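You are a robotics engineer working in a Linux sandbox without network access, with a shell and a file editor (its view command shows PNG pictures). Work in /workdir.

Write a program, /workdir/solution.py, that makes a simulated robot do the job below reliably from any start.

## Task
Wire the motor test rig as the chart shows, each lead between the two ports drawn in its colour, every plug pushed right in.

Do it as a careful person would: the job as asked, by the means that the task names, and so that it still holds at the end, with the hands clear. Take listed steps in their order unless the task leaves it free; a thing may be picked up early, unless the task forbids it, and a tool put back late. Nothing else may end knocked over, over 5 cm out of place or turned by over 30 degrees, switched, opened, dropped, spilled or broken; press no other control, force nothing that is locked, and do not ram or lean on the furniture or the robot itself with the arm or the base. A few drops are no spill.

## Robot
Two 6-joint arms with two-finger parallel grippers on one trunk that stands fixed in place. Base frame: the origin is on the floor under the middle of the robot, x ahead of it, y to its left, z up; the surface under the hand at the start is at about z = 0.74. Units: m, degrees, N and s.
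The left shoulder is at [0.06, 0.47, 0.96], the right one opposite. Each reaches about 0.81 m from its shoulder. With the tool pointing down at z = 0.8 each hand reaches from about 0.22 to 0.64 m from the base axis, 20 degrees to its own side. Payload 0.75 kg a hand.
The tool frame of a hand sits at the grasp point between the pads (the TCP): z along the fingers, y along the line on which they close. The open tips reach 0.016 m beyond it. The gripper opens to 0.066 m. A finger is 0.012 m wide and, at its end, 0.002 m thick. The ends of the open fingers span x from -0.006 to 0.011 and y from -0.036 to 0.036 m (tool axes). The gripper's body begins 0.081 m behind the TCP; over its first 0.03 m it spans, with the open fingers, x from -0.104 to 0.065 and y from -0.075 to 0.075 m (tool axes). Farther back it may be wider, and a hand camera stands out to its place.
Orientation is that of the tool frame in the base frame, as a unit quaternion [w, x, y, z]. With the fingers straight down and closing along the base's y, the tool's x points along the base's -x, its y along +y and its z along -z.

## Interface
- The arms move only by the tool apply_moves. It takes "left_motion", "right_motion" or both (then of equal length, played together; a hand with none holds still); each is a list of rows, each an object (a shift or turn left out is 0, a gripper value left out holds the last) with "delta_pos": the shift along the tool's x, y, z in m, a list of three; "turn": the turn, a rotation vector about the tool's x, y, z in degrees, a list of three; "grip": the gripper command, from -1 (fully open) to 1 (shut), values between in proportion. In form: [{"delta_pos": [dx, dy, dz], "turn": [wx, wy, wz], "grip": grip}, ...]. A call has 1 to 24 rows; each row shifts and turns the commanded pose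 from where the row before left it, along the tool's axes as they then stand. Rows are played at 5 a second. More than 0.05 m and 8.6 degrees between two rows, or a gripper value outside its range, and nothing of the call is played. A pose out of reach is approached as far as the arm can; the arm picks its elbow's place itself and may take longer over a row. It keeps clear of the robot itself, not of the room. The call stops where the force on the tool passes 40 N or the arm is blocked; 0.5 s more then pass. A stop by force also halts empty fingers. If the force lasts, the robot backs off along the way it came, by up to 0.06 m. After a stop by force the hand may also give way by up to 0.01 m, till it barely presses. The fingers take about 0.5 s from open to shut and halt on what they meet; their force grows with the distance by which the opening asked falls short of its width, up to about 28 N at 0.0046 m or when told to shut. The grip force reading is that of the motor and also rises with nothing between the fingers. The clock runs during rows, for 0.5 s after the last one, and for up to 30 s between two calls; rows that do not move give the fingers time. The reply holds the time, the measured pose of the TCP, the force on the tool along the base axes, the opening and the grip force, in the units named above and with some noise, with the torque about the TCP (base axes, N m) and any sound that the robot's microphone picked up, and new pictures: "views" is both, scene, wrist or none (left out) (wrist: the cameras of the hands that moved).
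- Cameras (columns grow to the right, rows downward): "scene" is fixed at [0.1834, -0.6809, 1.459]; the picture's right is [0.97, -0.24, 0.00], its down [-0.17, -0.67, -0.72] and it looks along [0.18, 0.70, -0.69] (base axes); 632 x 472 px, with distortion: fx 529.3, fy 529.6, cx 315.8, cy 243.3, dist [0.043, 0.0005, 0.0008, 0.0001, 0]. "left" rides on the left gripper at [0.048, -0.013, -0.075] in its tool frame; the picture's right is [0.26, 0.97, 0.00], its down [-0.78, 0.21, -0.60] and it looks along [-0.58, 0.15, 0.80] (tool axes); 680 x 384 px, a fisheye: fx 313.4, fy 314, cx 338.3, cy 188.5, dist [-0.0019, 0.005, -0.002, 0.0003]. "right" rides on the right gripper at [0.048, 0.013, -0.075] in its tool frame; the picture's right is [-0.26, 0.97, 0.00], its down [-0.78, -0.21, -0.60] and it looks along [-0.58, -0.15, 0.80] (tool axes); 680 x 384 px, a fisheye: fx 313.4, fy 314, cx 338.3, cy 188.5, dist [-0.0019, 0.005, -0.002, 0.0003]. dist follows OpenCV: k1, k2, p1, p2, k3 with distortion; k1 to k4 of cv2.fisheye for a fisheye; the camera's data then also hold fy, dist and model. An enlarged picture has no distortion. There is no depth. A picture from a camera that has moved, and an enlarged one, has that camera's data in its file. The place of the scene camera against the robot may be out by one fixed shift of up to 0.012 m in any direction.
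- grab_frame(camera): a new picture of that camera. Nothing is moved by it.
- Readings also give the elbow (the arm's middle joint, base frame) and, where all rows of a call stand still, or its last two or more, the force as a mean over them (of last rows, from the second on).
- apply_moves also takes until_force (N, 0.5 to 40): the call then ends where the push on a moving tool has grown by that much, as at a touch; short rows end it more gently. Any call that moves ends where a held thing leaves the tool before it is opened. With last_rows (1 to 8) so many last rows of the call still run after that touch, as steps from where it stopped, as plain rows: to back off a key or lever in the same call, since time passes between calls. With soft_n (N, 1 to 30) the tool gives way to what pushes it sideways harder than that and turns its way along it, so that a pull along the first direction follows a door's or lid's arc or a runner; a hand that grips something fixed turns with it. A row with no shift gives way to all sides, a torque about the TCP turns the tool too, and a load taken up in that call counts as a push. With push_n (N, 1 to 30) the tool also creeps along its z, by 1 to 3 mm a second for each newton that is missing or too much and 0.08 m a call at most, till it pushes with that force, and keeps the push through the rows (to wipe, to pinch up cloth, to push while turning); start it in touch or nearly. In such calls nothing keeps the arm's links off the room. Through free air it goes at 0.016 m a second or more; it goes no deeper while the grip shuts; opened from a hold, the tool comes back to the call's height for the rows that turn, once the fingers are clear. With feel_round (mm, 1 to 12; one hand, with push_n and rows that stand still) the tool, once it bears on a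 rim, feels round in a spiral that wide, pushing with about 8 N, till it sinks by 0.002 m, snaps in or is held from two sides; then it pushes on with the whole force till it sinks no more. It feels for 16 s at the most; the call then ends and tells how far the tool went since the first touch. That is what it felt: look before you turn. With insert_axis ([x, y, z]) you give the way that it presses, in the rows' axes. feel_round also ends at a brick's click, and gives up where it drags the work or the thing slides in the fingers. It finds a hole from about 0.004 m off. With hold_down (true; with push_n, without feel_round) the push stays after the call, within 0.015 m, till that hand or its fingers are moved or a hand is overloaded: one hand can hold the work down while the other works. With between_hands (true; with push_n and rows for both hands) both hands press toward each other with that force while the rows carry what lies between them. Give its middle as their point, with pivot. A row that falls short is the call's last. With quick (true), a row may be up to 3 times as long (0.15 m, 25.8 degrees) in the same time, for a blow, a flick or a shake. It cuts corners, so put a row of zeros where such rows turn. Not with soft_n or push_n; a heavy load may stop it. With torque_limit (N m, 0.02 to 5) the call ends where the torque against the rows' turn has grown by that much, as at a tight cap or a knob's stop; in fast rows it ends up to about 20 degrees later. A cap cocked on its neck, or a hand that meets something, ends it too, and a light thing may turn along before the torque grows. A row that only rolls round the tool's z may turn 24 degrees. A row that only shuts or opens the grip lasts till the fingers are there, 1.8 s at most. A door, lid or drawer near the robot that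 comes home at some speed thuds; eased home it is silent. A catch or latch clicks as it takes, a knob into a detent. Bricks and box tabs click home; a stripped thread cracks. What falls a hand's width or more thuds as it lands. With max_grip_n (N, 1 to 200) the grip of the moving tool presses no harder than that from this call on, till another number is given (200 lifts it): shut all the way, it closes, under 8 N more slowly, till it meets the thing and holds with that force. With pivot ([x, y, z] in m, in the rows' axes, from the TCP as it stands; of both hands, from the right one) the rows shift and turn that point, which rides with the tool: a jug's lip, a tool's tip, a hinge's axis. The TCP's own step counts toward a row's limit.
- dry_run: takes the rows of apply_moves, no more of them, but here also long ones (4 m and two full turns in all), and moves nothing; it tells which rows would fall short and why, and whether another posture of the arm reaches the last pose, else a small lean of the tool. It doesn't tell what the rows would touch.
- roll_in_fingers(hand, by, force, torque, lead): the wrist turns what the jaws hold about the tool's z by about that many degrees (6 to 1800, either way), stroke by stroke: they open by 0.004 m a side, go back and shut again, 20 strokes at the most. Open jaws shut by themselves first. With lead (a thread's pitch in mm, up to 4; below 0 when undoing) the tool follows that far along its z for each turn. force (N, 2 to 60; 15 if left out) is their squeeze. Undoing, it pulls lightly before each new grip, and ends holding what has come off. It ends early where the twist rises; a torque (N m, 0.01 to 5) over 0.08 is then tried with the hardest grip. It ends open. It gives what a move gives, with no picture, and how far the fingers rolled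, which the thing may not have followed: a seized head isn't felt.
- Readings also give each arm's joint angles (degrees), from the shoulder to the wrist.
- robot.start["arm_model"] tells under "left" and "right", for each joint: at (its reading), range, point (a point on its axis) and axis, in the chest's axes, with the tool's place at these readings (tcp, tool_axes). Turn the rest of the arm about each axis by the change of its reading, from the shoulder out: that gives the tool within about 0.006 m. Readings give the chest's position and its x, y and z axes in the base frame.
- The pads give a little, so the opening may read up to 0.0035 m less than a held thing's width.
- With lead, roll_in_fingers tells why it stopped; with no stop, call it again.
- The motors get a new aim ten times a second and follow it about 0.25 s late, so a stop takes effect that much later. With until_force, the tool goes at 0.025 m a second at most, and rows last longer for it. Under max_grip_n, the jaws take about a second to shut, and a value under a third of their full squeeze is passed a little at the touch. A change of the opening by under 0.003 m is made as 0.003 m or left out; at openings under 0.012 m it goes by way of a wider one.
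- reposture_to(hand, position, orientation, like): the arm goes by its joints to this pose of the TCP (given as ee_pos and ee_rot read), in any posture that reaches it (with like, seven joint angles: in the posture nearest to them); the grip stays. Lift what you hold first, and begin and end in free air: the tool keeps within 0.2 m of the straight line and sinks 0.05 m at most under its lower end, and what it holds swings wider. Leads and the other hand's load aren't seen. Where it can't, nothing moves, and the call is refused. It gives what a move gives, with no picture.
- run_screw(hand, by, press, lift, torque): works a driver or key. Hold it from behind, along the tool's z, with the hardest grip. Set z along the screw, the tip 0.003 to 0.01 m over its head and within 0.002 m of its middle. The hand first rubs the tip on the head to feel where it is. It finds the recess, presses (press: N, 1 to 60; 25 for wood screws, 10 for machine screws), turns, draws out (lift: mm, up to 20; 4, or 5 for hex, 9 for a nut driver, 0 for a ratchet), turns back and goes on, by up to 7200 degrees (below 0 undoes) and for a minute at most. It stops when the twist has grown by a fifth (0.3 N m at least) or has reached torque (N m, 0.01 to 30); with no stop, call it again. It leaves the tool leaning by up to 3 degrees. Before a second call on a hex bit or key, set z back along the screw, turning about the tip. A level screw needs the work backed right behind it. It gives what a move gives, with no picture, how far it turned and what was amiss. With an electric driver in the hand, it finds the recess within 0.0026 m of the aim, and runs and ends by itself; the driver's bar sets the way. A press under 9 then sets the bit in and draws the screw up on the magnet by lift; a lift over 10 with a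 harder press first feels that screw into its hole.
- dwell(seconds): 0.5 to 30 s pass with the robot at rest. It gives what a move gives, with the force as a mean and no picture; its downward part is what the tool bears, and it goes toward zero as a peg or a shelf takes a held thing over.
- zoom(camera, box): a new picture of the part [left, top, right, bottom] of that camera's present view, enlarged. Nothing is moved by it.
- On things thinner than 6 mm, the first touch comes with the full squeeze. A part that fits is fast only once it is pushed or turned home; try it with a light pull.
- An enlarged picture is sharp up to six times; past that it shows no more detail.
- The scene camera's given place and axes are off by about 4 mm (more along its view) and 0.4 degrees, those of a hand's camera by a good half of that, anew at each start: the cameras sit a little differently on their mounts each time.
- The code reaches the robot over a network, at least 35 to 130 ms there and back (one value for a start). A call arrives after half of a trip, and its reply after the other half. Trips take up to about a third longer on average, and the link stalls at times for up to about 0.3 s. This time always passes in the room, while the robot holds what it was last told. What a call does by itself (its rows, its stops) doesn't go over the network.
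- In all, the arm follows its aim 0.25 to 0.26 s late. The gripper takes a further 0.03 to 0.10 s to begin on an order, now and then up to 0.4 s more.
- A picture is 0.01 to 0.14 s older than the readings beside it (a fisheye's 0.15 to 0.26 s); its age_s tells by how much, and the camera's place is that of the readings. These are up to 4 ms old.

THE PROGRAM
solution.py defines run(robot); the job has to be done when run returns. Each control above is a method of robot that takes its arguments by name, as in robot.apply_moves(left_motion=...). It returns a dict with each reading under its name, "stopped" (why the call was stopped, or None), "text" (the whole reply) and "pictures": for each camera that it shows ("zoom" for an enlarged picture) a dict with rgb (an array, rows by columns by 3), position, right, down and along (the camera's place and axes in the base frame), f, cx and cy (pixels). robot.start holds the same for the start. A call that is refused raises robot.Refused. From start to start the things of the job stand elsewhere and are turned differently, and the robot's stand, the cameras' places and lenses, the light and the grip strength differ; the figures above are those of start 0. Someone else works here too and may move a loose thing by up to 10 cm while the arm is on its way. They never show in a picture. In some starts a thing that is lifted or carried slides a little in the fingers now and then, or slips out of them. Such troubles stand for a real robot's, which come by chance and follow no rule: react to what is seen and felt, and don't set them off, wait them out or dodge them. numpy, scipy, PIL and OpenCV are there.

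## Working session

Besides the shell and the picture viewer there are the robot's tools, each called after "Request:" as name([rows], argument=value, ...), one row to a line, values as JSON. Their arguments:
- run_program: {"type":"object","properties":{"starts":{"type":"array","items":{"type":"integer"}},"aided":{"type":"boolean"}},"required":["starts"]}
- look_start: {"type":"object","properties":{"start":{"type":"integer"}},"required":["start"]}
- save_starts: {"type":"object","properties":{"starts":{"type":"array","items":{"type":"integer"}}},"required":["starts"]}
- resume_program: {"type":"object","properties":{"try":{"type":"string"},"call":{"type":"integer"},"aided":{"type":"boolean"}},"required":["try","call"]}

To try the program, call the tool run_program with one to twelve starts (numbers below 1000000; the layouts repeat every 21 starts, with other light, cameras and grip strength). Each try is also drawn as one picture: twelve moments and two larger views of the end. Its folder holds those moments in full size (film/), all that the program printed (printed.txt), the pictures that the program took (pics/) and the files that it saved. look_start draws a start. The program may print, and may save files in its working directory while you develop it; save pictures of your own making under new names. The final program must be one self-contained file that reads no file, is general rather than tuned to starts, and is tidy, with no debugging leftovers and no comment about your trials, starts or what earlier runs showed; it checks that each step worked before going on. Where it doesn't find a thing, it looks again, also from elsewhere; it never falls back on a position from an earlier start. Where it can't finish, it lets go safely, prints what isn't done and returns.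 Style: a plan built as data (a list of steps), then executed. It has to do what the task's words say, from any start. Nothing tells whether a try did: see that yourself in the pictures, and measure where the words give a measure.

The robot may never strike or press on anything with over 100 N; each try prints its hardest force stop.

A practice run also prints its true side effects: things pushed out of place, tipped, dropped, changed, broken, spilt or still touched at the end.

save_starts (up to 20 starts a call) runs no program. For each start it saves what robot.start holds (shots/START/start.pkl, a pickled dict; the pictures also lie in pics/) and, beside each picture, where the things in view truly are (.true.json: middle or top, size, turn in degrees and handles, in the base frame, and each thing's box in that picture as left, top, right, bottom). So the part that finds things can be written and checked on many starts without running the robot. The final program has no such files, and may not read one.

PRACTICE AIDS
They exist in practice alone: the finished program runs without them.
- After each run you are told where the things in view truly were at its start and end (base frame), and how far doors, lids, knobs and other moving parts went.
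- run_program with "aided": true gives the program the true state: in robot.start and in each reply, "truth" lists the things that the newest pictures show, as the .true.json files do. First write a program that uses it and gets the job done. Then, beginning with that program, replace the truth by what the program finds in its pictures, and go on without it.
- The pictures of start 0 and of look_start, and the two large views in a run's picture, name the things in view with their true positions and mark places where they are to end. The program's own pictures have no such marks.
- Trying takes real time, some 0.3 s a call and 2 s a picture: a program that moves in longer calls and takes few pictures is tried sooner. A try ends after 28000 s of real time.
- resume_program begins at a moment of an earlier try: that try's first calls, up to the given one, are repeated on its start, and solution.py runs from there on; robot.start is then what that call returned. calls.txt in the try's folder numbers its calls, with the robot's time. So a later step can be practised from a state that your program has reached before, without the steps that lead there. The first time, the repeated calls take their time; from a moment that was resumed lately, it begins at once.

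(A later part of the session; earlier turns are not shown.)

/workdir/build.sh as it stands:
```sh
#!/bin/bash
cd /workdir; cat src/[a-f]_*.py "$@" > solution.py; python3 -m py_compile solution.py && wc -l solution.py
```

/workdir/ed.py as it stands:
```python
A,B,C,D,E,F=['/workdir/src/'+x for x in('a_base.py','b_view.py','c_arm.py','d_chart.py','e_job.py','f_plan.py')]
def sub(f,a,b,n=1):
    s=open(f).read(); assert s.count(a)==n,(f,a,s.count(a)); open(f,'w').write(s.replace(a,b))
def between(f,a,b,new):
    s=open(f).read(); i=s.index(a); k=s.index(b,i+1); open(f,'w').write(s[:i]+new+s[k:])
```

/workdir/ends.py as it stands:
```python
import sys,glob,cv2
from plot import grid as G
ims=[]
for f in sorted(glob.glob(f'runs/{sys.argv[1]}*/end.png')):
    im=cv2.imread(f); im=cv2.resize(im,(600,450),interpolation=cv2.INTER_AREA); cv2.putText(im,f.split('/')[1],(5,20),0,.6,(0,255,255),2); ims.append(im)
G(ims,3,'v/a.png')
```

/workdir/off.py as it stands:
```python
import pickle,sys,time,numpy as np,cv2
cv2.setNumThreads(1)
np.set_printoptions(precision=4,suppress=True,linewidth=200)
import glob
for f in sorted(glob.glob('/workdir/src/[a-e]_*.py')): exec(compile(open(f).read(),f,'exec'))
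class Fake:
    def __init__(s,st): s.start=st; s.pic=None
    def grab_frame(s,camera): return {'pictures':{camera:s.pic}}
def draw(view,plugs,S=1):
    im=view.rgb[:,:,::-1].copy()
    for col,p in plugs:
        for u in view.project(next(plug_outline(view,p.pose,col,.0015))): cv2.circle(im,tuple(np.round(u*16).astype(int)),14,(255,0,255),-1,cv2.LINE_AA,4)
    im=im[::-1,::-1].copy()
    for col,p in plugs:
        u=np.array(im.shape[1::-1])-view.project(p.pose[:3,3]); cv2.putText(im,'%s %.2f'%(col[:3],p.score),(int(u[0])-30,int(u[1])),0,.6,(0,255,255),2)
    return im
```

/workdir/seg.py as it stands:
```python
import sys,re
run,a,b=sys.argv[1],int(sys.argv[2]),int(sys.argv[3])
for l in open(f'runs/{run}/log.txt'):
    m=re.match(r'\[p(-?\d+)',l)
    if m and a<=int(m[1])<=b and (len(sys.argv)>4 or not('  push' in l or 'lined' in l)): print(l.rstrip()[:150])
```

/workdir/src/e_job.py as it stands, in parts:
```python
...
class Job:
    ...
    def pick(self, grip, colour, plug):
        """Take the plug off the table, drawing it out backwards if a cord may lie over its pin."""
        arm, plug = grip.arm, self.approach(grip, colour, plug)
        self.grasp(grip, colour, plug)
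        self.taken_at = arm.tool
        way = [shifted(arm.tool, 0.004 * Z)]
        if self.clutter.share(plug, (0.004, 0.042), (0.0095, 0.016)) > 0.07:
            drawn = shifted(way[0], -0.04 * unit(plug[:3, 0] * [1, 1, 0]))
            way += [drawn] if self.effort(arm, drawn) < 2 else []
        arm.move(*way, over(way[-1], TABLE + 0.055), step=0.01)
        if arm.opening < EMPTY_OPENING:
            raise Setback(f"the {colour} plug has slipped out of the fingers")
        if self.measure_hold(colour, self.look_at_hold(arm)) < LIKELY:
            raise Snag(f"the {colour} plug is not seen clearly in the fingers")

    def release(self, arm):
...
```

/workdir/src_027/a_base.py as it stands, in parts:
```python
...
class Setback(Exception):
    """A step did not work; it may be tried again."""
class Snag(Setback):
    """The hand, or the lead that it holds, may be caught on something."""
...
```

Request:
run_program(starts=[106,107,108,109,110,111,112,113,114,115,116,117])

```text
start 106: the program ran to its end; ended at 777 s after 438 calls; force stops 0; side effects: none; picture: runs/028_start106/film.png
truly, at the start (base frame, m): red test lead middle [0.471, 0.506, 0.743]; red plug middle [0.586, 0.548, 0.746], turned -83.0 degrees; red plug middle [0.593, 0.495, 0.746], turned -83.0 degrees; black test lead middle [0.312, 0.235, 0.744]; black plug middle [0.429, 0.208, 0.746], turned -117.0 degrees; black plug middle [0.411, 0.159, 0.746], turned -119.0 degrees; white test lead middle [0.356, 0.002, 0.743]; white plug middle [0.476, -0.006, 0.746], turned -106.0 degrees; white plug middle [0.465, -0.06, 0.746], turned -111.0 degrees; yellow test lead middle [0.357, 0.29, 0.743]; yellow plug middle [0.478, 0.313, 0.746], turned -92.0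 degrees; yellow plug middle [0.475, 0.259, 0.746], turned -91.0 degrees; blue test lead middle [0.446, -0.239, 0.743]; blue plug middle [0.561, -0.195, 0.746], turned -82.0 degrees; blue plug middle [0.569, -0.249, 0.746], turned -82.0 degrees; green test lead middle [0.304, 0.079, 0.744]
truly, at the end (base frame, m): red test lead middle [0.421, 0.31, 0.765]; red plug middle [0.527, 0.415, 0.785], turned -90.0 degrees; red plug middle [0.527, 0.205, 0.785], turned -90.0 degrees; black test lead middle [0.42, 0.273, 0.763]; black plug middle [0.527, 0.375, 0.785], turned -90.0 degrees; black plug middle [0.527, 0.172, 0.785], turned -90.0 degrees; white test lead middle [0.413, 0.209, 0.763]; white plug middle [0.526, 0.28, 0.785], turned -90.0 degrees; white plug middle [0.526, 0.139, 0.785], turned -90.0 degrees; yellow test lead middle [0.43, 0.033, 0.765]; yellow plug middle [0.527, -0.042, 0.785], turned -90.0 degrees; yellow plug middle [0.527, 0.106, 0.785], turned -90.0 degrees; blue test lead middle [0.417, -0.018, 0.763]; blue plug middle [0.527, 0.073, 0.785], turned -90.0 degrees; blue plug middle [0.527, -0.108, 0.785], turned -90.0 degrees; green test lead middle [0.427, -0.017, 0.761]
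seated [0, 1, 2, 3, 4, 5, 6, 7, 8, 9, 10, 11]

start 107: the program ran to its end; ended at 986 s after 587 calls; force stops 0; side effects: none; picture: runs/028_start107/film.png
truly, at the start (base frame, m): red test lead middle [0.269, 0.2, 0.745]; red plug middle [0.391, 0.23, 0.746], turned -88.0 degrees; red plug middle [0.385, 0.173, 0.747], turned -88.0 degrees; black test lead middle [0.336, 0.153, 0.744]; black plug middle [0.45, 0.094, 0.746], turned -127.0 degrees; black plug middle [0.406, 0.058, 0.746], turned -126.0 degrees; white test lead middle [0.307, -0.231, 0.743]; white plug middle [0.391, -0.142, 0.746], turned -56.0 degrees; white plug middle [0.421, -0.187, 0.746], turned -56.0 degrees; yellow test lead middle [0.33, 0.186, 0.744]; yellow plug middle [0.45, 0.194, 0.746], turned -99.0 degrees; yellow plug middle [0.446, 0.141, 0.746], turned -103.0 degrees; blue test lead middle [0.353, -0.325, 0.743]; blue plug middle [0.466, -0.276, 0.746], turned -79.0 degrees; blue plug middle [0.476, -0.329, 0.746], turned -79.0 degrees; green test lead middle [0.372, -0.097, 0.743]
truly, at the end (base frame, m): red test lead middle [0.421, 0.161, 0.765]; red plug middle [0.527, 0.265, 0.785], turned -90.0 degrees; red plug middle [0.527, 0.055, 0.785], turned -90.0 degrees; black test lead middle [0.42, 0.124, 0.764]; black plug middle [0.527, 0.022, 0.785], turned 90.0 degrees; black plug middle [0.527, 0.225, 0.785], turned 90.0 degrees; white test lead middle [0.431, 0.059, 0.761]; white plug middle [0.526, -0.011, 0.785], turned -90.0 degrees; white plug middle [0.526, 0.13, 0.785], turned -89.0 degrees; yellow test lead middle [0.419, -0.126, 0.775]; yellow plug middle [0.527, -0.044, 0.785], turned -89.0 degrees; yellow plug middle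 [0.527, -0.192, 0.785], turned -72.0 degrees; blue test lead middle [0.416, -0.164, 0.766]; green test lead middle [0.412, -0.17, 0.762]; green plug middle [0.527, -0.11, 0.785], turned -90.0 degrees; green plug middle [0.527, -0.225, 0.785], turned -90.0 degrees
seated [0, 1, 2, 3, 4, 5, 6, 7, 8, 9, 10, 11]

start 108: the program ran to its end; ended at 1018 s after 562 calls; force stops 0; side effects: none; picture: runs/028_start108/film.png
truly, at the start (base frame, m): red test lead middle [0.294, 0.349, 0.743]; red plug middle [0.394, 0.426, 0.746], turned -66.0 degrees; red plug middle [0.414, 0.366, 0.746], turned -65.0 degrees; black test lead middle [0.343, 0.173, 0.743]; black plug middle [0.456, 0.218, 0.746], turned -80.0 degrees; black plug middle [0.466, 0.165, 0.746], turned -80.0 degrees; white test lead middle [0.361, -0.087, 0.743]; white plug middle [0.467, -0.026, 0.746], turned -73.0 degrees; white plug middle [0.483, -0.077, 0.746], turned -73.0 degrees; yellow test lead middle [0.361, 0.315, 0.744]; yellow plug middle [0.463, 0.323, 0.746], turned -111.0 degrees; yellow plug middle [0.49, 0.264, 0.746], turned -105.0 degrees; blue test lead middle [0.273, -0.261, 0.743]; blue plug middle [0.359, -0.173, 0.746], turned -57.0 degrees; blue plug middle [0.388, -0.218, 0.746], turned -57.0 degrees; green test lead middle [0.327, 0.083, 0.743]
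truly, at the end (base frame, m): red test lead middle [0.421, 0.26, 0.763]; red plug middle [0.527, 0.365, 0.785], turned -90.0 degrees; red plug middle [0.527, 0.155, 0.785], turned -90.0 degrees; black test lead middle [0.438, 0.224, 0.768]; black plug middle [0.527, 0.122, 0.785], turned -90.0 degrees; black plug middle [0.527, 0.325, 0.785], turned -90.0 degrees; white test lead middle [0.421, 0.164, 0.764]; white plug middle [0.526, 0.089, 0.785], turned -90.0 degrees; white plug middle [0.526, 0.23, 0.785], turned -80.0 degrees; yellow test lead middle [0.45, -0.055, 0.767]; yellow plug middle [0.527, -0.092, 0.785], turned -90.0 degrees; yellow plug middle [0.527, 0.056, 0.785], turned -90.0 degrees; blue test lead middle [0.421, -0.064, 0.774]; blue plug middle [0.527, -0.158, 0.785], turned -90.0 degrees; blue plug middle [0.527, 0.023, 0.785], turned 87.0 degrees; green test lead middle [0.413, -0.061, 0.761]
seated [0, 1, 2, 3, 4, 5, 6, 7, 8, 9, 10, 11]

start 109: the program ran to its end; ended at 937 s after 518 calls; force stops 0; side effects: none; picture: runs/028_start109/film.png
truly, at the start (base frame, m): red test lead middle [0.312, 0.325, 0.743]; red plug middle [0.425, 0.277, 0.746], turned -126.0 degrees; red plug middle [0.394, 0.233, 0.746], turned -126.0 degrees; black test lead middle [0.319, 0.063, 0.744]; black plug middle [0.441, 0.074, 0.746], turned -98.0 degrees; black plug middle [0.434, 0.02, 0.746], turned -98.0 degrees; white test lead middle [0.303, -0.178, 0.743]; white plug middle [0.424, -0.186, 0.746], turned -107.0 degrees; white plug middle [0.409, -0.238, 0.746], turned -107.0 degrees; yellow test lead middle [0.354, 0.125, 0.743]; yellow plug middle [0.454, 0.195, 0.746], turned -68.0 degrees; yellow plug middle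 [0.475, 0.145, 0.746], turned -68.0 degrees; blue test lead middle [0.48, -0.353, 0.743]; blue plug middle [0.595, -0.397, 0.746], turned -124.0 degrees; blue plug middle [0.565, -0.442, 0.746], turned -124.0 degrees; green test lead middle [0.345, -0.063, 0.743]
truly, at the end (base frame, m): red test lead middle [0.437, 0.112, 0.771]; red plug middle [0.527, 0.005, 0.785], turned -91.0 degrees; red plug middle [0.527, 0.215, 0.785], turned -90.0 degrees; black test lead middle [0.42, 0.071, 0.764]; black plug middle [0.527, 0.175, 0.785], turned -90.0 degrees; black plug middle [0.527, -0.028, 0.785], turned -91.0 degrees; white test lead middle [0.413, 0.007, 0.763]; white plug middle [0.526, 0.08, 0.785], turned -90.0 degrees; white plug middle [0.526, -0.061, 0.785], turned -90.0 degrees; yellow test lead middle [0.425, -0.156, 0.77]; yellow plug middle [0.527, -0.242, 0.785], turned -90.0 degrees; yellow plug middle [0.527, -0.094, 0.785], turned 92.0 degrees; blue test lead middle [0.415, -0.219, 0.772]; blue plug middle [0.527, -0.127, 0.785], turned -90.0 degrees; blue plug middle [0.527, -0.308, 0.785], turned -90.0 degrees; green test lead middle [0.411, -0.217, 0.763]
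seated [0, 1, 2, 3, 4, 5, 6, 7, 8, 9, 10, 11]

start 110: the program ran to its end; ended at 915 s after 514 calls; force stops 0; side effects: none; picture: runs/028_start110/film.png
truly, at the start (base frame, m): red test lead middle [0.334, 0.391, 0.743]; red plug middle [0.456, 0.409, 0.746], turned -94.0 degrees; red plug middle [0.452, 0.355, 0.746], turned -94.0 degrees; black test lead middle [0.366, 0.176, 0.743]; black plug middle [0.484, 0.207, 0.746], turned -88.0 degrees; black plug middle [0.486, 0.153, 0.746], turned -88.0 degrees; white test lead middle [0.311, -0.135, 0.744]; white plug middle [0.41, -0.064, 0.746], turned -69.0 degrees; white plug middle [0.431, -0.114, 0.746], turned -68.0 degrees; yellow test lead middle [0.344, 0.29, 0.743]; yellow plug middle [0.465, 0.311, 0.746], turned -93.0 degrees; yellow plug middle [0.462, 0.257, 0.746], turned -93.0 degrees; blue test lead middle [0.365, -0.181, 0.743]; blue plug middle [0.484, -0.211, 0.746], turned -116.0 degrees; blue plug middle [0.46, -0.259, 0.746], turned -116.0 degrees; green test lead middle [0.364, -0.03, 0.743]
truly, at the end (base frame, m): red test lead middle [0.42, 0.261, 0.765]; red plug middle [0.527, 0.365, 0.785], turned -90.0 degrees; red plug middle [0.527, 0.155, 0.785], turned -90.0 degrees; black test lead middle [0.42, 0.223, 0.763]; black plug middle [0.527, 0.325, 0.785], turned -90.0 degrees; black plug middle [0.527, 0.122, 0.785], turned -90.0 degrees; white test lead middle [0.419, 0.154, 0.773]; white plug middle [0.526, 0.089, 0.785], turned 89.0 degrees; white plug middle [0.526, 0.23, 0.785], turned -90.0 degrees; yellow test lead middle [0.434, -0.04, 0.769]; yellow plug middle [0.527, -0.092, 0.785], turned -90.0 degrees; yellow plug middle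 [0.527, 0.056, 0.785], turned -90.0 degrees; blue test lead middle [0.417, -0.069, 0.764]; green test lead middle [0.415, -0.05, 0.761]; green plug middle [0.527, -0.01, 0.785], turned -90.0 degrees; green plug middle [0.527, -0.125, 0.785], turned -90.0 degrees
seated [0, 1, 2, 3, 4, 5, 6, 7, 8, 9, 10, 11]

start 111: the program ran to its end; ended at 878 s after 517 calls; force stops 0; side effects: none; picture: runs/028_start111/film.png
truly, at the start (base frame, m): red test lead middle [0.37, 0.358, 0.743]; red plug middle [0.492, 0.344, 0.746], turned -109.0 degrees; red plug middle [0.474, 0.293, 0.746], turned -109.0 degrees; black test lead middle [0.326, 0.052, 0.743]; black plug middle [0.454, 0.05, 0.746], turned -101.0 degrees; black plug middle [0.431, 0.004, 0.746], turned -99.0 degrees; white test lead middle [0.355, -0.156, 0.743]; white plug middle [0.477, -0.16, 0.746], turned -105.0 degrees; white plug middle [0.463, -0.212, 0.746], turned -105.0 degrees; yellow test lead middle [0.3, 0.135, 0.743]; yellow plug middle [0.414, 0.18, 0.746], turned -81.0 degrees; yellow plug middle [0.422, 0.127, 0.746], turned -81.0 degrees; blue test lead middle [0.376, -0.362, 0.743]; blue plug middle [0.496, -0.336, 0.746], turned -91.0 degrees; blue plug middle [0.495, -0.39, 0.746], turned -91.0 degrees; green test lead middle [0.323, -0.055, 0.743]
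truly, at the end (base frame, m): red test lead middle [0.42, 0.16, 0.765]; red plug middle [0.527, 0.265, 0.785], turned -90.0 degrees; red plug middle [0.527, 0.055, 0.785], turned -90.0 degrees; black test lead middle [0.42, 0.123, 0.763]; black plug middle [0.527, 0.225, 0.785], turned -90.0 degrees; black plug middle [0.527, 0.022, 0.785], turned -90.0 degrees; white test lead middle [0.414, 0.058, 0.762]; white plug middle [0.526, 0.13, 0.785], turned -90.0 degrees; white plug middle [0.526, -0.011, 0.785], turned -90.0 degrees; yellow test lead middle [0.419, -0.127, 0.776]; yellow plug middle [0.527, -0.044, 0.785], turned -90.0 degrees; yellow plug middle [0.527, -0.192, 0.785], turned -99.0 degrees; blue test lead middle [0.416, -0.164, 0.766]; blue plug middle [0.527, -0.077, 0.785], turned -90.0 degrees; blue plug middle [0.527, -0.258, 0.785], turned -90.0 degrees; green test lead middle [0.412, -0.168, 0.762]
seated [0, 1, 2, 3, 4, 5, 6, 7, 8, 9, 10, 11]

start 112: the program ran to its end; ended at 927 s after 510 calls; force stops 0; side effects: none; picture: runs/028_start112/film.png
truly, at the start (base frame, m): red test lead middle [0.312, 0.332, 0.744]; red plug middle [0.416, 0.397, 0.746], turned -71.0 degrees; red plug middle [0.433, 0.346, 0.746], turned -71.0 degrees; black test lead middle [0.351, 0.084, 0.743]; black plug middle [0.447, 0.159, 0.746], turned -65.0 degrees; black plug middle [0.47, 0.11, 0.746], turned -65.0 degrees; white test lead middle [0.368, -0.08, 0.743]; white plug middle [0.486, -0.048, 0.746], turned -88.0 degrees; white plug middle [0.488, -0.102, 0.746], turned -88.0 degrees; yellow test lead middle [0.363, 0.284, 0.743]; yellow plug middle [0.486, 0.277, 0.746], turned -106.0 degrees; yellow plug middle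 [0.471, 0.225, 0.746], turned -106.0 degrees; blue test lead middle [0.313, -0.25, 0.743]; blue plug middle [0.393, -0.157, 0.746], turned -53.0 degrees; blue plug middle [0.425, -0.2, 0.746], turned -53.0 degrees; green test lead middle [0.314, 0.015, 0.744]
truly, at the end (base frame, m): red test lead middle [0.42, 0.26, 0.765]; red plug middle [0.527, 0.365, 0.785], turned -90.0 degrees; red plug middle [0.527, 0.155, 0.785], turned -90.0 degrees; black test lead middle [0.42, 0.224, 0.764]; black plug middle [0.527, 0.325, 0.785], turned -90.0 degrees; black plug middle [0.527, 0.122, 0.785], turned -90.0 degrees; white test lead middle [0.423, 0.138, 0.777]; white plug middle [0.526, 0.089, 0.785], turned -92.0 degrees; white plug middle [0.526, 0.23, 0.785], turned 39.0 degrees; yellow test lead middle [0.433, -0.027, 0.768]; yellow plug middle [0.527, -0.092, 0.785], turned -90.0 degrees; yellow plug middle [0.527, 0.056, 0.785], turned -90.0 degrees; blue test lead middle [0.419, -0.061, 0.78]; blue plug middle [0.527, -0.158, 0.785], turned -90.0 degrees; blue plug middle [0.527, 0.023, 0.785], turned 91.0 degrees; green test lead middle [0.412, -0.067, 0.762]
seated [0, 1, 2, 3, 4, 5, 6, 7, 8, 9, 10, 11]

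start 113: the program ran to its end; ended at 713 s after 423 calls; force stops 0; side effects: none; picture: runs/028_start113/film.png
truly, at the start (base frame, m): red test lead middle [0.342, 0.459, 0.743]; red plug middle [0.456, 0.414, 0.746], turned -124.0 degrees; red plug middle [0.425, 0.37, 0.746], turned -124.0 degrees; black test lead middle [0.317, 0.038, 0.743]; black plug middle [0.409, 0.119, 0.746], turned -61.0 degrees; black plug middle [0.435, 0.072, 0.746], turned -61.0 degrees; white test lead middle [0.311, -0.157, 0.743]; white plug middle [0.423, -0.116, 0.746], turned -86.0 degrees; white plug middle [0.434, -0.169, 0.746], turned -85.0 degrees; yellow test lead middle [0.285, 0.16, 0.743]; yellow plug middle [0.394, 0.216, 0.746], turned -75.0 degrees; yellow plug middle [0.408, 0.164, 0.746], turned -75.0 degrees; blue test lead middle [0.275, -0.238, 0.743]; blue plug middle [0.396, -0.258, 0.746], turned -112.0 degrees; blue plug middle [0.376, -0.308, 0.746], turned -112.0 degrees; green test lead middle [0.289, -0.064, 0.743]
truly, at the end (base frame, m): red test lead middle [0.372, 0.197, 0.767]; red plug middle [0.477, 0.315, 0.785], turned -90.0 degrees; red plug middle [0.477, 0.105, 0.785], turned -90.0 degrees; black test lead middle [0.371, 0.181, 0.763]; black plug middle [0.477, 0.275, 0.785], turned -90.0 degrees; black plug middle [0.477, 0.072, 0.785], turned -90.0 degrees; white test lead middle [0.386, 0.124, 0.768]; white plug middle [0.476, 0.039, 0.785], turned -90.0 degrees; white plug middle [0.476, 0.18, 0.785], turned -90.0 degrees; yellow test lead middle [0.364, -0.068, 0.763]; yellow plug middle [0.477, 0.006, 0.785], turned -90.0 degrees; yellow plug middle [0.477, -0.142, 0.785], turned -90.0 degrees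; blue test lead middle [0.365, -0.118, 0.768]; blue plug middle [0.477, -0.027, 0.785], turned -90.0 degrees; blue plug middle [0.477, -0.208, 0.785], turned -90.0 degrees; green test lead middle [0.362, -0.117, 0.763]
seated [0, 1, 2, 3, 4, 5, 6, 7, 8, 9, 10, 11]

start 114: the program ran to its end; ended at 816 s after 476 calls; force stops 0; side effects: none; picture: runs/028_start114/film.png
truly, at the start (base frame, m): red test lead middle [0.317, 0.39, 0.743]; red plug middle [0.439, 0.404, 0.746], turned -96.0 degrees; red plug middle [0.434, 0.35, 0.746], turned -96.0 degrees; black test lead middle [0.315, 0.166, 0.743]; black plug middle [0.436, 0.142, 0.746], turned -114.0 degrees; black plug middle [0.414, 0.093, 0.746], turned -114.0 degrees; white test lead middle [0.264, -0.14, 0.743]; white plug middle [0.383, -0.112, 0.746], turned -89.0 degrees; white plug middle [0.383, -0.166, 0.746], turned -89.0 degrees; yellow test lead middle [0.322, 0.264, 0.743]; yellow plug middle [0.44, 0.3, 0.746], turned -86.0 degrees; yellow plug middle [0.444, 0.247, 0.746], turned -86.0 degrees; blue test lead middle [0.287, -0.333, 0.743]; blue plug middle [0.363, -0.236, 0.746], turned -51.0 degrees; blue plug middle [0.397, -0.278, 0.746], turned -51.0 degrees; green test lead middle [0.295, -0.039, 0.743]
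truly, at the end (base frame, m): red test lead middle [0.371, 0.204, 0.766]; red plug middle [0.477, 0.315, 0.785], turned -90.0 degrees; red plug middle [0.477, 0.105, 0.785], turned -90.0 degrees; black test lead middle [0.37, 0.174, 0.762]; black plug middle [0.477, 0.275, 0.785], turned -90.0 degrees; black plug middle [0.477, 0.072, 0.785], turned -90.0 degrees; white test lead middle [0.379, 0.118, 0.771]; white plug middle [0.476, 0.039, 0.785], turned -90.0 degrees; white plug middle [0.476, 0.18, 0.785], turned -89.0 degrees; yellow test lead middle [0.382, -0.07, 0.766]; yellow plug middle [0.477, -0.142, 0.785], turned -90.0 degrees; yellow plug middle [0.477, 0.006, 0.785], turned -90.0 degrees; blue test lead middle [0.366, -0.116, 0.767]; blue plug middle [0.477, -0.027, 0.785], turned -90.0 degrees; blue plug middle [0.477, -0.208, 0.785], turned -90.0 degrees; green test lead middle [0.362, -0.116, 0.762]
seated [0, 1, 2, 3, 4, 5, 6, 7, 8, 9, 10, 11]

start 115: the program ran to its end; ended at 745 s after 431 calls; force stops 0; side effects: none; picture: runs/028_start115/film.png
truly, at the start (base frame, m): red test lead middle [0.384, 0.489, 0.743]; red plug middle [0.498, 0.444, 0.746], turned -124.0 degrees; red plug middle [0.468, 0.4, 0.746], turned -124.0 degrees; black test lead middle [0.333, 0.093, 0.746]; black plug middle [0.413, 0.172, 0.746], turned -67.0 degrees; black plug middle [0.458, 0.137, 0.746], turned -62.0 degrees; white test lead middle [0.333, -0.03, 0.743]; white plug middle [0.45, -0.065, 0.746], turned -119.0 degrees; white plug middle [0.424, -0.112, 0.746], turned -119.0 degrees; yellow test lead middle [0.31, 0.345, 0.743]; yellow plug middle [0.43, 0.322, 0.746], turned -114.0 degrees; yellow plug middle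 [0.409, 0.273, 0.746], turned -114.0 degrees; blue test lead middle [0.338, -0.143, 0.743]; blue plug middle [0.459, -0.161, 0.746], turned -111.0 degrees; blue plug middle [0.439, -0.212, 0.746], turned -111.0 degrees; green test lead middle [0.358, 0.074, 0.743]
truly, at the end (base frame, m): red test lead middle [0.42, 0.261, 0.765]; red plug middle [0.527, 0.365, 0.785], turned -90.0 degrees; red plug middle [0.527, 0.155, 0.785], turned -90.0 degrees; black test lead middle [0.42, 0.224, 0.763]; black plug middle [0.527, 0.325, 0.785], turned -90.0 degrees; black plug middle [0.527, 0.122, 0.785], turned -90.0 degrees; white test lead middle [0.413, 0.16, 0.764]; white plug middle [0.526, 0.23, 0.785], turned -90.0 degrees; white plug middle [0.526, 0.089, 0.785], turned -90.0 degrees; yellow test lead middle [0.457, -0.056, 0.78]; yellow plug middle [0.527, -0.092, 0.785], turned -90.0 degrees; yellow plug middle [0.527, 0.056, 0.785], turned -90.0 degrees; blue test lead middle [0.416, -0.065, 0.77]; blue plug middle [0.527, 0.023, 0.785], turned -90.0 degrees; blue plug middle [0.527, -0.158, 0.785], turned -90.0 degrees; green test lead middle [0.412, -0.067, 0.762]
seated [0, 1, 2, 3, 4, 5, 6, 7, 8, 9, 10, 11]

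start 116: the program ran to its end; ended at 825 s after 478 calls; force stops 0; side effects: none; picture: runs/028_start116/film.png
truly, at the start (base frame, m): red test lead middle [0.271, 0.429, 0.743]; red plug middle [0.388, 0.47, 0.746], turned -83.0 degrees; red plug middle [0.392, 0.416, 0.746], turned -78.0 degrees; black test lead middle [0.362, 0.147, 0.743]; black plug middle [0.47, 0.206, 0.746], turned -74.0 degrees; black plug middle [0.485, 0.154, 0.746], turned -74.0 degrees; white test lead middle [0.362, -0.063, 0.743]; white plug middle [0.465, 0.002, 0.746], turned -71.0 degrees; white plug middle [0.483, -0.049, 0.746], turned -71.0 degrees; yellow test lead middle [0.355, 0.376, 0.744]; yellow plug middle [0.475, 0.386, 0.746], turned -98.0 degrees; yellow plug middle [0.472, 0.337, 0.746], turned -97.0 degrees; blue test lead middle [0.329, -0.207, 0.743]; blue plug middle [0.406, -0.111, 0.746], turned -51.0 degrees; blue plug middle [0.439, -0.153, 0.746], turned -51.0 degrees; green test lead middle [0.349, 0.049, 0.743]
truly, at the end (base frame, m): red test lead middle [0.42, 0.314, 0.769]; red plug middle [0.527, 0.415, 0.785], turned -90.0 degrees; red plug middle [0.527, 0.205, 0.785], turned -127.0 degrees; black test lead middle [0.42, 0.273, 0.763]; black plug middle [0.527, 0.375, 0.785], turned -90.0 degrees; black plug middle [0.527, 0.172, 0.785], turned -90.0 degrees; white test lead middle [0.413, 0.209, 0.763]; white plug middle [0.526, 0.28, 0.785], turned -90.0 degrees; white plug middle [0.526, 0.139, 0.785], turned -90.0 degrees; yellow test lead middle [0.427, 0.034, 0.766]; yellow plug middle [0.527, -0.042, 0.785], turned -90.0 degrees; yellow plug middle [0.527, 0.106, 0.785], turned -90.0 degrees; blue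 test lead middle [0.421, -0.014, 0.777]; blue plug middle [0.527, -0.108, 0.785], turned -90.0 degrees; blue plug middle [0.527, 0.073, 0.785], turned -91.0 degrees; green test lead middle [0.412, -0.017, 0.761]
seated [0, 1, 2, 3, 4, 5, 6, 7, 8, 9, 10, 11]

start 117: the program ran to its end; ended at 1030 s after 617 calls; force stops 0; side effects: none; picture: runs/028_start117/film.png
truly, at the start (base frame, m): red test lead middle [0.269, 0.25, 0.744]; red plug middle [0.347, 0.346, 0.746], turned -51.0 degrees; red plug middle [0.378, 0.304, 0.746], turned -54.0 degrees; black test lead middle [0.259, 0.139, 0.743]; black plug middle [0.382, 0.126, 0.746], turned -109.0 degrees; black plug middle [0.364, 0.075, 0.746], turned -109.0 degrees; white test lead middle [0.272, -0.137, 0.743]; white plug middle [0.383, -0.085, 0.746], turned -78.0 degrees; white plug middle [0.394, -0.138, 0.746], turned -78.0 degrees; yellow test lead middle [0.318, 0.212, 0.744]; yellow plug middle [0.441, 0.221, 0.746], turned -98.0 degrees; yellow plug middle [0.431, 0.168, 0.746], turned -98.0 degrees; blue test lead middle [0.378, -0.284, 0.743]; blue plug middle [0.499, -0.263, 0.746], turned -93.0 degrees; blue plug middle [0.497, -0.317, 0.746], turned -93.0 degrees; green test lead middle [0.311, 0.051, 0.743]
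truly, at the end (base frame, m): red test lead middle [0.402, 0.201, 0.774]; red plug middle [0.477, 0.315, 0.785], turned 90.0 degrees; red plug middle [0.477, 0.105, 0.785], turned -90.0 degrees; black test lead middle [0.37, 0.173, 0.764]; black plug middle [0.477, 0.275, 0.785], turned -90.0 degrees; black plug middle [0.477, 0.072, 0.785], turned -90.0 degrees; white test lead middle [0.373, 0.102, 0.769]; white plug middle [0.476, 0.039, 0.785], turned 93.0 degrees; yellow test lead middle [0.37, -0.075, 0.778]; yellow plug middle [0.477, 0.006, 0.785], turned -90.0 degrees; yellow plug middle [0.477, -0.142, 0.785], turned 90.0 degrees; blue test lead middle [0.366, -0.118, 0.766]; blue plug middle [0.477, -0.027, 0.785], turned -90.0 degrees; green test lead middle [0.362, -0.117, 0.76]; green plug middle [0.477, -0.06, 0.785], turned -90.0 degrees; green plug middle [0.477, -0.175, 0.785], turned -90.0 degrees
seated [0, 1, 2, 3, 4, 5, 6, 7, 8, 9, 10, 11]
```

```bash
cd /workdir && python3 summ.py 028 600 && python3 ends.py 028
```

```text
028_start106 end 777.1 s, 135 pics, 437 calls seated 12
   bla: *13 *16 | whi: *13x2 | gre: *16 M@64 *13 | yel: *13x2 | red: *16 s1 *13 | blu: *13x2 | gre: !! All leads are wired as the chart shows.@135
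028_start107 end 986.0 s, 180 pics, 586 calls seated 12
   whi: s1 *16 M@30 nbtw@33 AFRESH@34 iOUT-1.1@36 pop@37 *13 M@42 s5 *13 | gre: *13x2 | yel: P@75 *13 s2 *13 | bla: cl0.0@99 s5 bad@104 *13 *22 | red: *13 *16 | blu: *13x2 | gre: iOUT-1.2@167 AGAIN@167 | gre: !! All leads are wired as the chart shows.@180
028_start108 end 1018.1 s, 174 pics, 561 calls seated 12
   whi: P@21 *13x2 | gre: *13x2 | yel: *13 M@73 s5 OVER@76 AFRESH@77 pop@80 *13 M@85 *13 | bla: *13 s2 nbtw@109 s1 *13 | red: *13 *16 | blu: *13 s1 *13 | blu: iOUT-1.1@161 AGAIN@161 iOUT-0.8@163 | gre: !! All leads are wired as the chart shows.@174
028_start109 end 936.7 s, 157 pics, 517 calls seated 12
   bla: *16 *13 | whi: *13 M@46 *13 | gre: *16x2 | yel: P@80 *16x2 | red: *16 OVER@113 AFRESH@114 pop@117 *16 s1 *13 | blu: *16x2 | gre: !! All leads are wired as the chart shows.@157
028_start110 end 915.1 s, 158 pics, 513 calls seated 12
   gre: *13x2 | yel: *13 AFRESH@55 pop@58 *13 M@63 *13 | bla: *16 *13 | red: *13x2 | whi: P@108 *13x2 | blu: *16 *13 | gre: !! All leads are wired as the chart shows.@158
028_start111 end 877.5 s, 166 pics, 516 calls seated 12
   bla: *13 *16 | whi: *13 M@46 *16 | gre: s4 *13x2 | yel: P@76 OVER@79 P@80 *16 s2 *13 | red: *13 *16 | blu: *13 *16 | gre: AGAIN@153 | gre: !! All leads are wired as the chart shows.@166
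028_start112 end 927.0 s, 159 pics, 509 calls seated 12
   bla: *16 *13 | whi: P@38 *13x2 | gre: *16x2 | yel: pop@80 thud@81 *16x2 | red: *16 *13 | blu: *13 *16 | whi: iNone@139 *13 | gre: !! All leads are wired as the chart shows.@159
028_start113 end 712.9 s, 132 pics, 422 calls seated 12
   bla: *13x2 | whi: P@36 *13 s3 *13 | gre: *13x2 | yel: *16 s2 *13 | red: *13x2 | blu: *13x2 | gre: !! All leads are wired as the chart shows.@132
028_start114 end 815.5 s, 145 pics, 475 calls seated 12
   bla: *13x2 | whi: P@38 *13 s1 *13 | gre: *13x2 | yel: *13 s1 OVER@86 AFRESH@87 pop@90 *13x2 | red: *13x2 | blu: *13x2 | gre: !! All leads are wired as the chart shows.@145
028_start115 end 745.3 s, 135 pics, 430 calls seated 12
   gre: *13x2 | yel: *13 s1 *13 | bla: *16 *13 | red: *13x2 | whi: *13x2 | blu: *13 s2 *13 | gre: !! All leads are wired as the chart shows.@135
028_start116 end 824.8 s, 148 pics, 477 calls seated 12
   bla: *16 *13 | whi: *13x2 | gre: *13x2 | yel: s2 *13 M@81 *13 | red: *16 *13 | blu: *13 M@120 s2 M@125 *13 | gre: !! All leads are wired as the chart shows.@148
028_start117 end 1029.5 s, 191 pics, 616 calls seated 12
   bla: *13x2 | whi: P@37 *13 s5 *13 | gre: *13x2 | yel: *13 AFRESH@97 pop@100 *16 AFRESH@112 pop@115 *13 s1 *13 | red: s2 *16 OVER@146 AFRESH@147 pop@150 *19 *13 | blu: *13 s4 *13 | gre: !! All leads are wired as the chart shows.@191
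```

View /workdir/v/a.png

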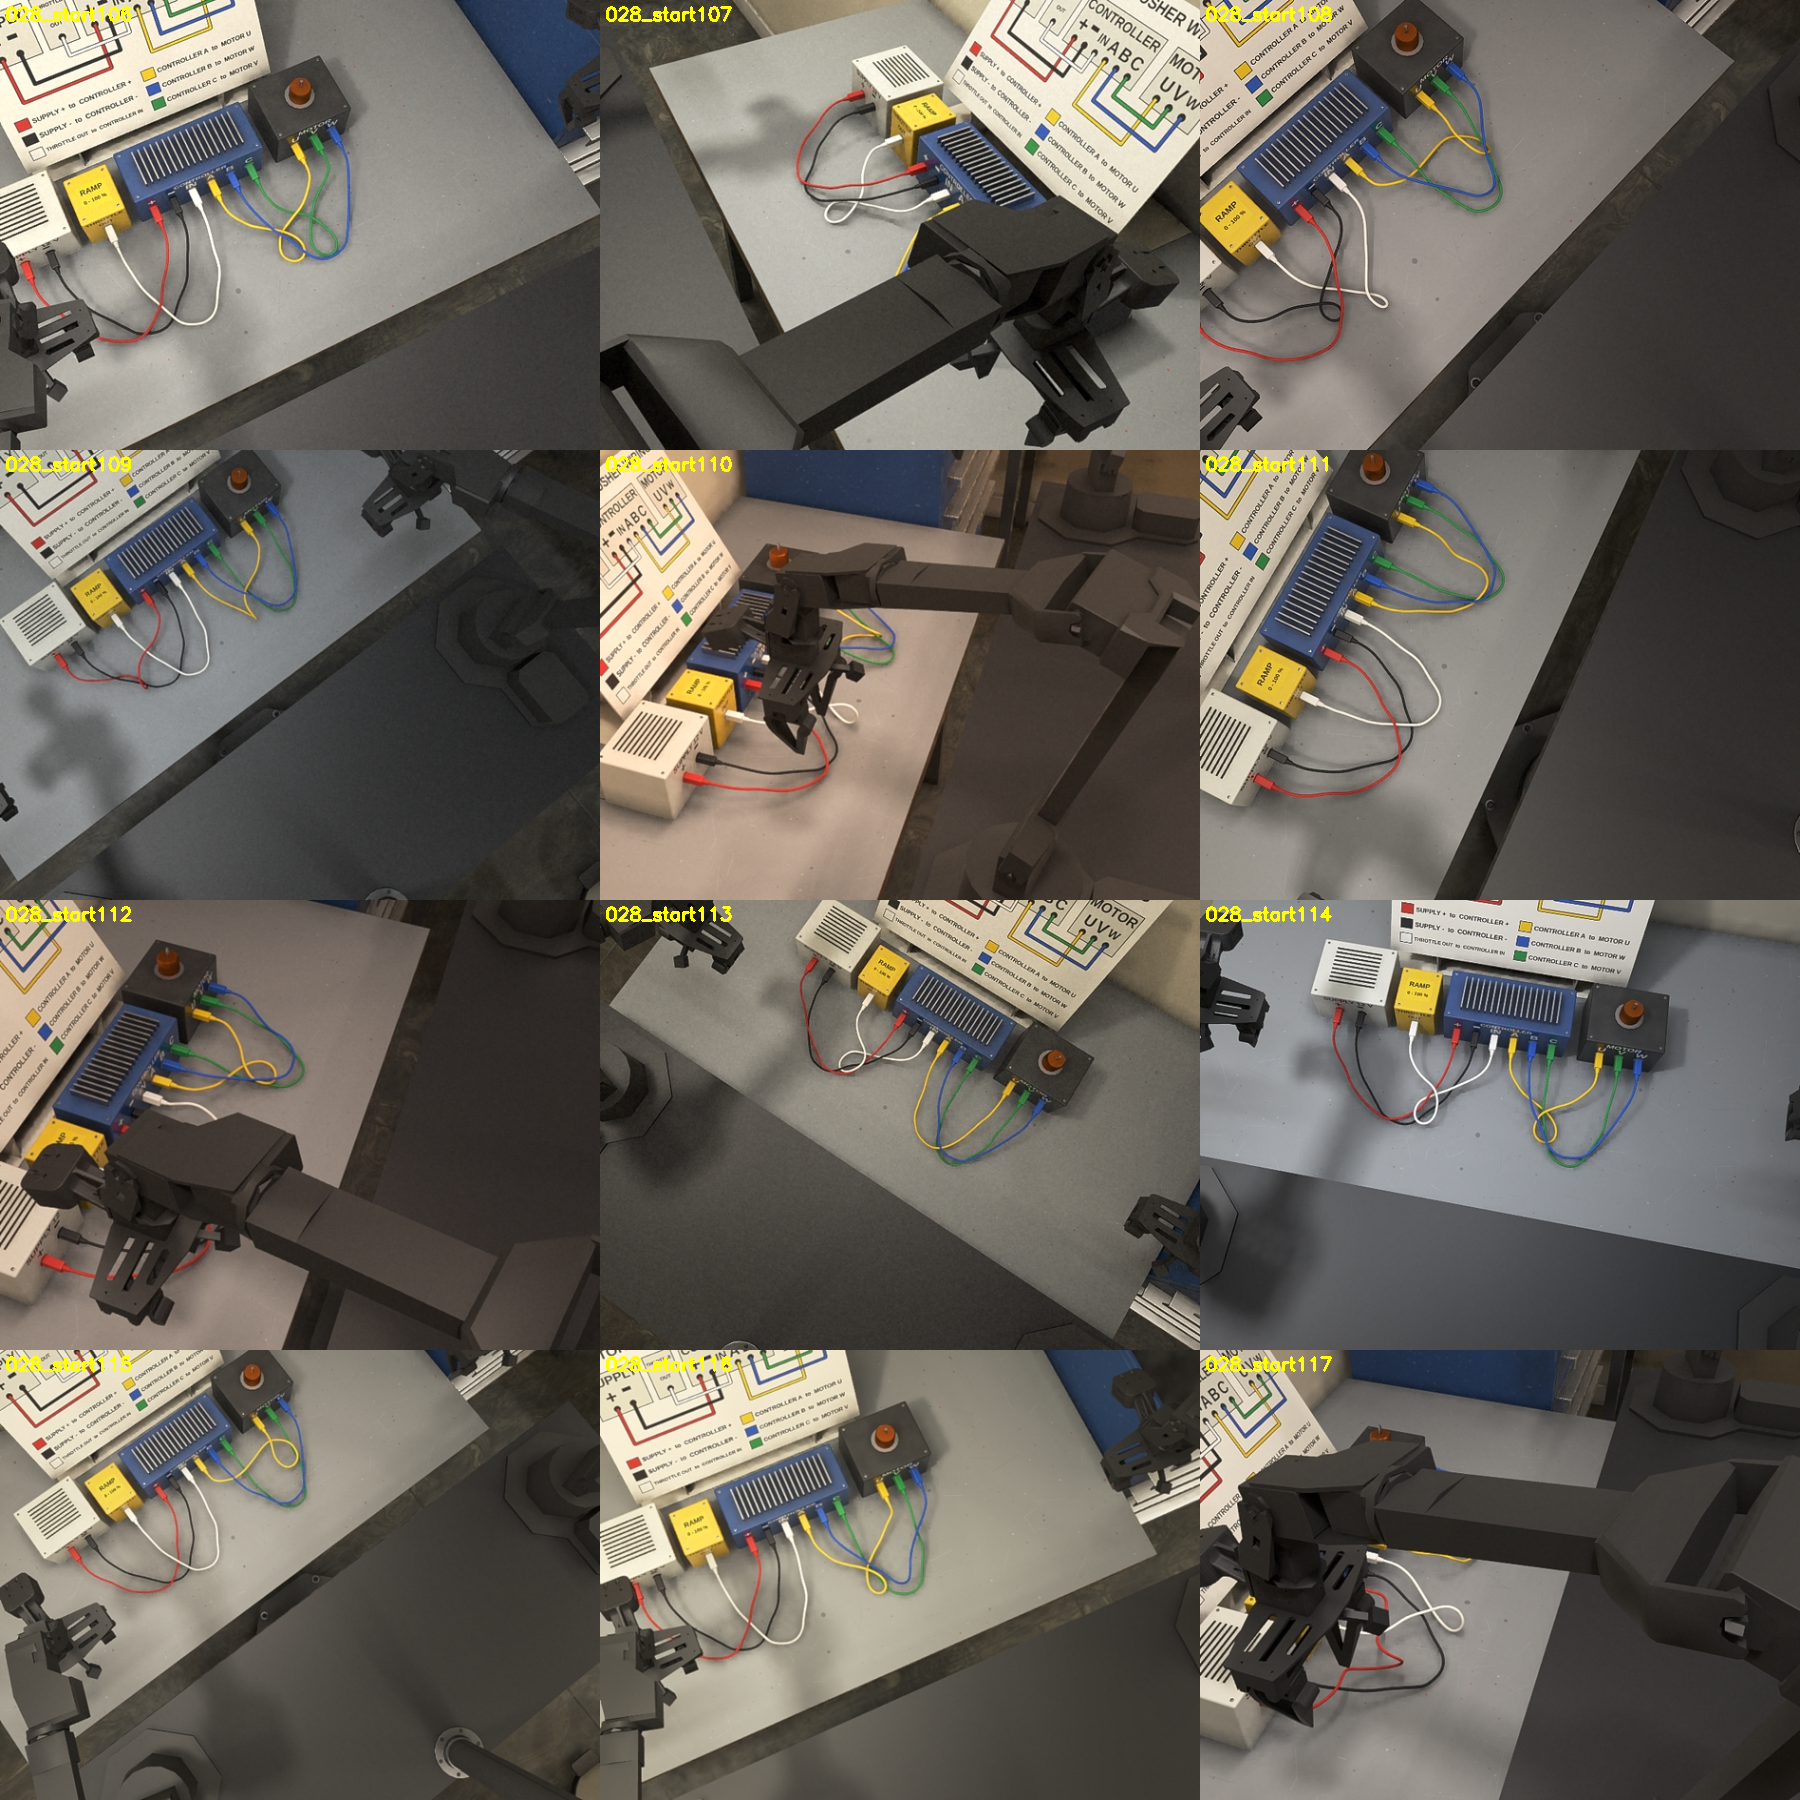

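```bash
cd /workdir && python3 seg.py 028_start112 75 90 v | cut -c1-200 | head -40; python3 seg.py 028_start112 138 148 | cut -c1-200 | head; python3 rec.py 028_start112 4 0.45 76:81,139:140 n
```

```text
[p75 c238]  lined tip [-4.  -0.1 -0.6] rot [5.7 0.1 0. ] F [ -9. -10.   2.]  [ 4.7 -0.1 13.4] [-0.1 31.1 -0.7] 0.73 [8]
[p75 c239]   push 3 tip [ 6.6  0.4 -0.6] rot [ 5.9  0.2 -0.2] F [-14. -12.   0.]
[p75 c240]   push 13 tip [14.   0.5 -0.6] rot [6.1 0.2 0.1] F [-21. -10.   5.]
[p75 c241]   push 16 tip [17.8  0.6 -0.5] rot [6.2 0.  0.2] F [-17.  -4.   3.] snap
[p75 c242]   push 18 tip [17.8  0.6 -0.2] rot [ 6.6 -0.4  0.8] F [-12.   2.   1.]
[p75 c243]   push 0 tip [17.7  0.3 -0.6] rot [ 6.4 -0.3  0.3] F [-7. -9.  4.]
[p76 c248]  inspect [ 0.4  0.1 -0.4] 0.72 port 8 [7]
[p76 c248] === wire yellow
[p77 c250] found [481.7 282.7 745.6] -15; [467.4 230.5 744.7] -15;
[p78 c252] pick left 20 0 0.1 [467.4 230.5 744.7] -15
[p80 c261] heard pop
[p81 c262]  hold [ 0.3  0.4 14.9] [-0.2 19.7 -0.9] 0.0112 0.80
[p81 c262] hoist left [394.1 -50.  746. ] -65 1.0 0
[p81 c264] heard thud
[p81 c265] plug_in 6
[p85 c274]  lined tip [-2.8  0.7  0.1] rot [-12.3  -0.1   0.1] F [-8.  7.  0.]  [ 0.3  0.  16.9] [ 0.4 19.5  0.1] 0.79 []
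[p85 c275]   push 3 tip [ 5.  -0.5 -0.2] rot [-12.    0.5  -0.2] F [-12.   7.   0.]
[p85 c276]   push 13 tip [13.1 -0.3  0.4] rot [-12.2   0.4   0.1] F [-3. -9.  1.]
[p85 c277]   push 16 tip [16.7  0.2  0.9] rot [-12.6  -0.3   0. ] F [  0. -16.  -2.] snap
[p85 c278]   push 18 tip [16.7  0.2  1.3] rot [-12.8  -0.2  -0. ] F [ -3. -14.  -4.]
[p85 c279]   push 0 tip [16.6 -0.   1.3] rot [-13.   -0.2  -0.2] F [ 8. -8. -4.]
[p86 c282]  inspect [ 0.2  0.1 -0.3] 0.70 port 6 [7]
[p88 c287] found [342.3  93.9 745.3] 89;
[p88 c287] pick right 25 0 -0.4 [342.3  93.9 745.3] 89
[p139 c451]  inspect None 0.22 port 2 [2]
[p140 c453]  inspect [-0.1  0.9 -0.8] 0.73 port 5 []
[p141 c455] found [474.   88.4 745.1] 34;
[p141 c455] pick left 25 0 0.5 [474.   88.4 745.1] 34
[p144 c465]  hold [ 0.5  0.1 13. ] [-0.4 24.8 -0.3] 0.0108 0.82
[p144 c465] plug_in 2
[p148 c479]  inspect [ 0.4  0.1 -0.2] 0.71 port 2 [2]
[p148 c479] === wire yellow
```

View /workdir/v/a.png

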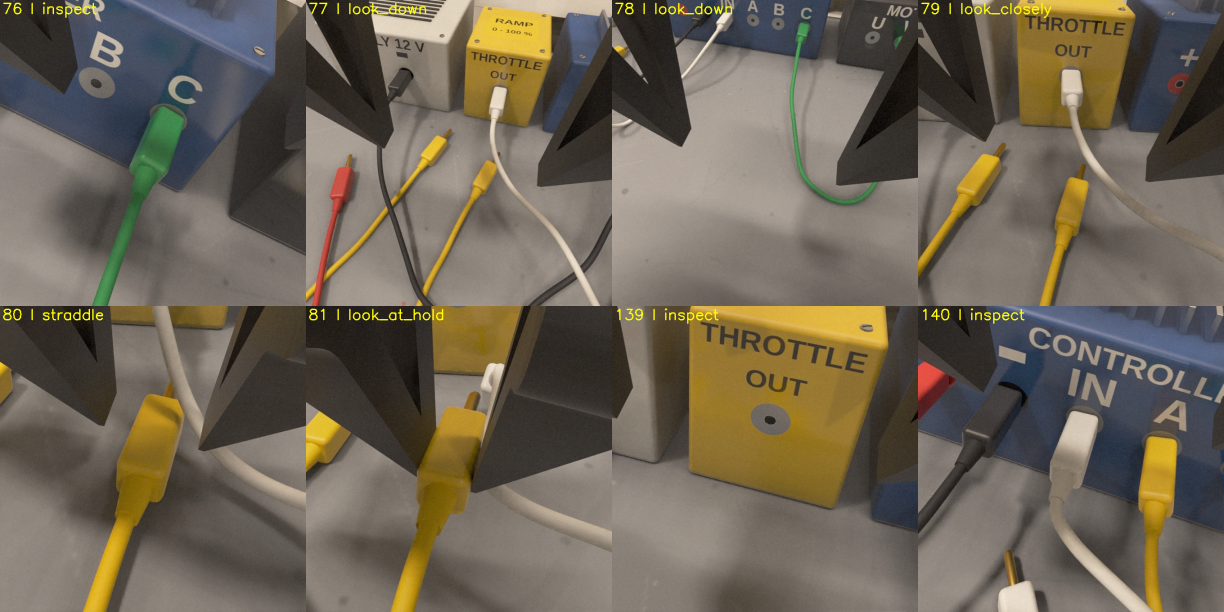

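```bash
cd /workdir && python3 - <<'EOF'
from ed import *
sub(E,'''        self.taken_at = arm.tool
        way = [shifted''','''        self.taken_at, arm.heard = arm.tool, ""
        way = [shifted''')
sub(E,'''            raise Setback(f"the {colour} plug has slipped out of the fingers")
''','''            raise Setback(f"the {colour} plug has slipped out of the fingers")
        if "pop" in arm.heard:
            raise Snag(f"another lead came out of its port as the {colour} plug was lifted")
''')
EOF
cp -r src src_029; ./build.sh dev.py
```

```text
1951 solution.py
```

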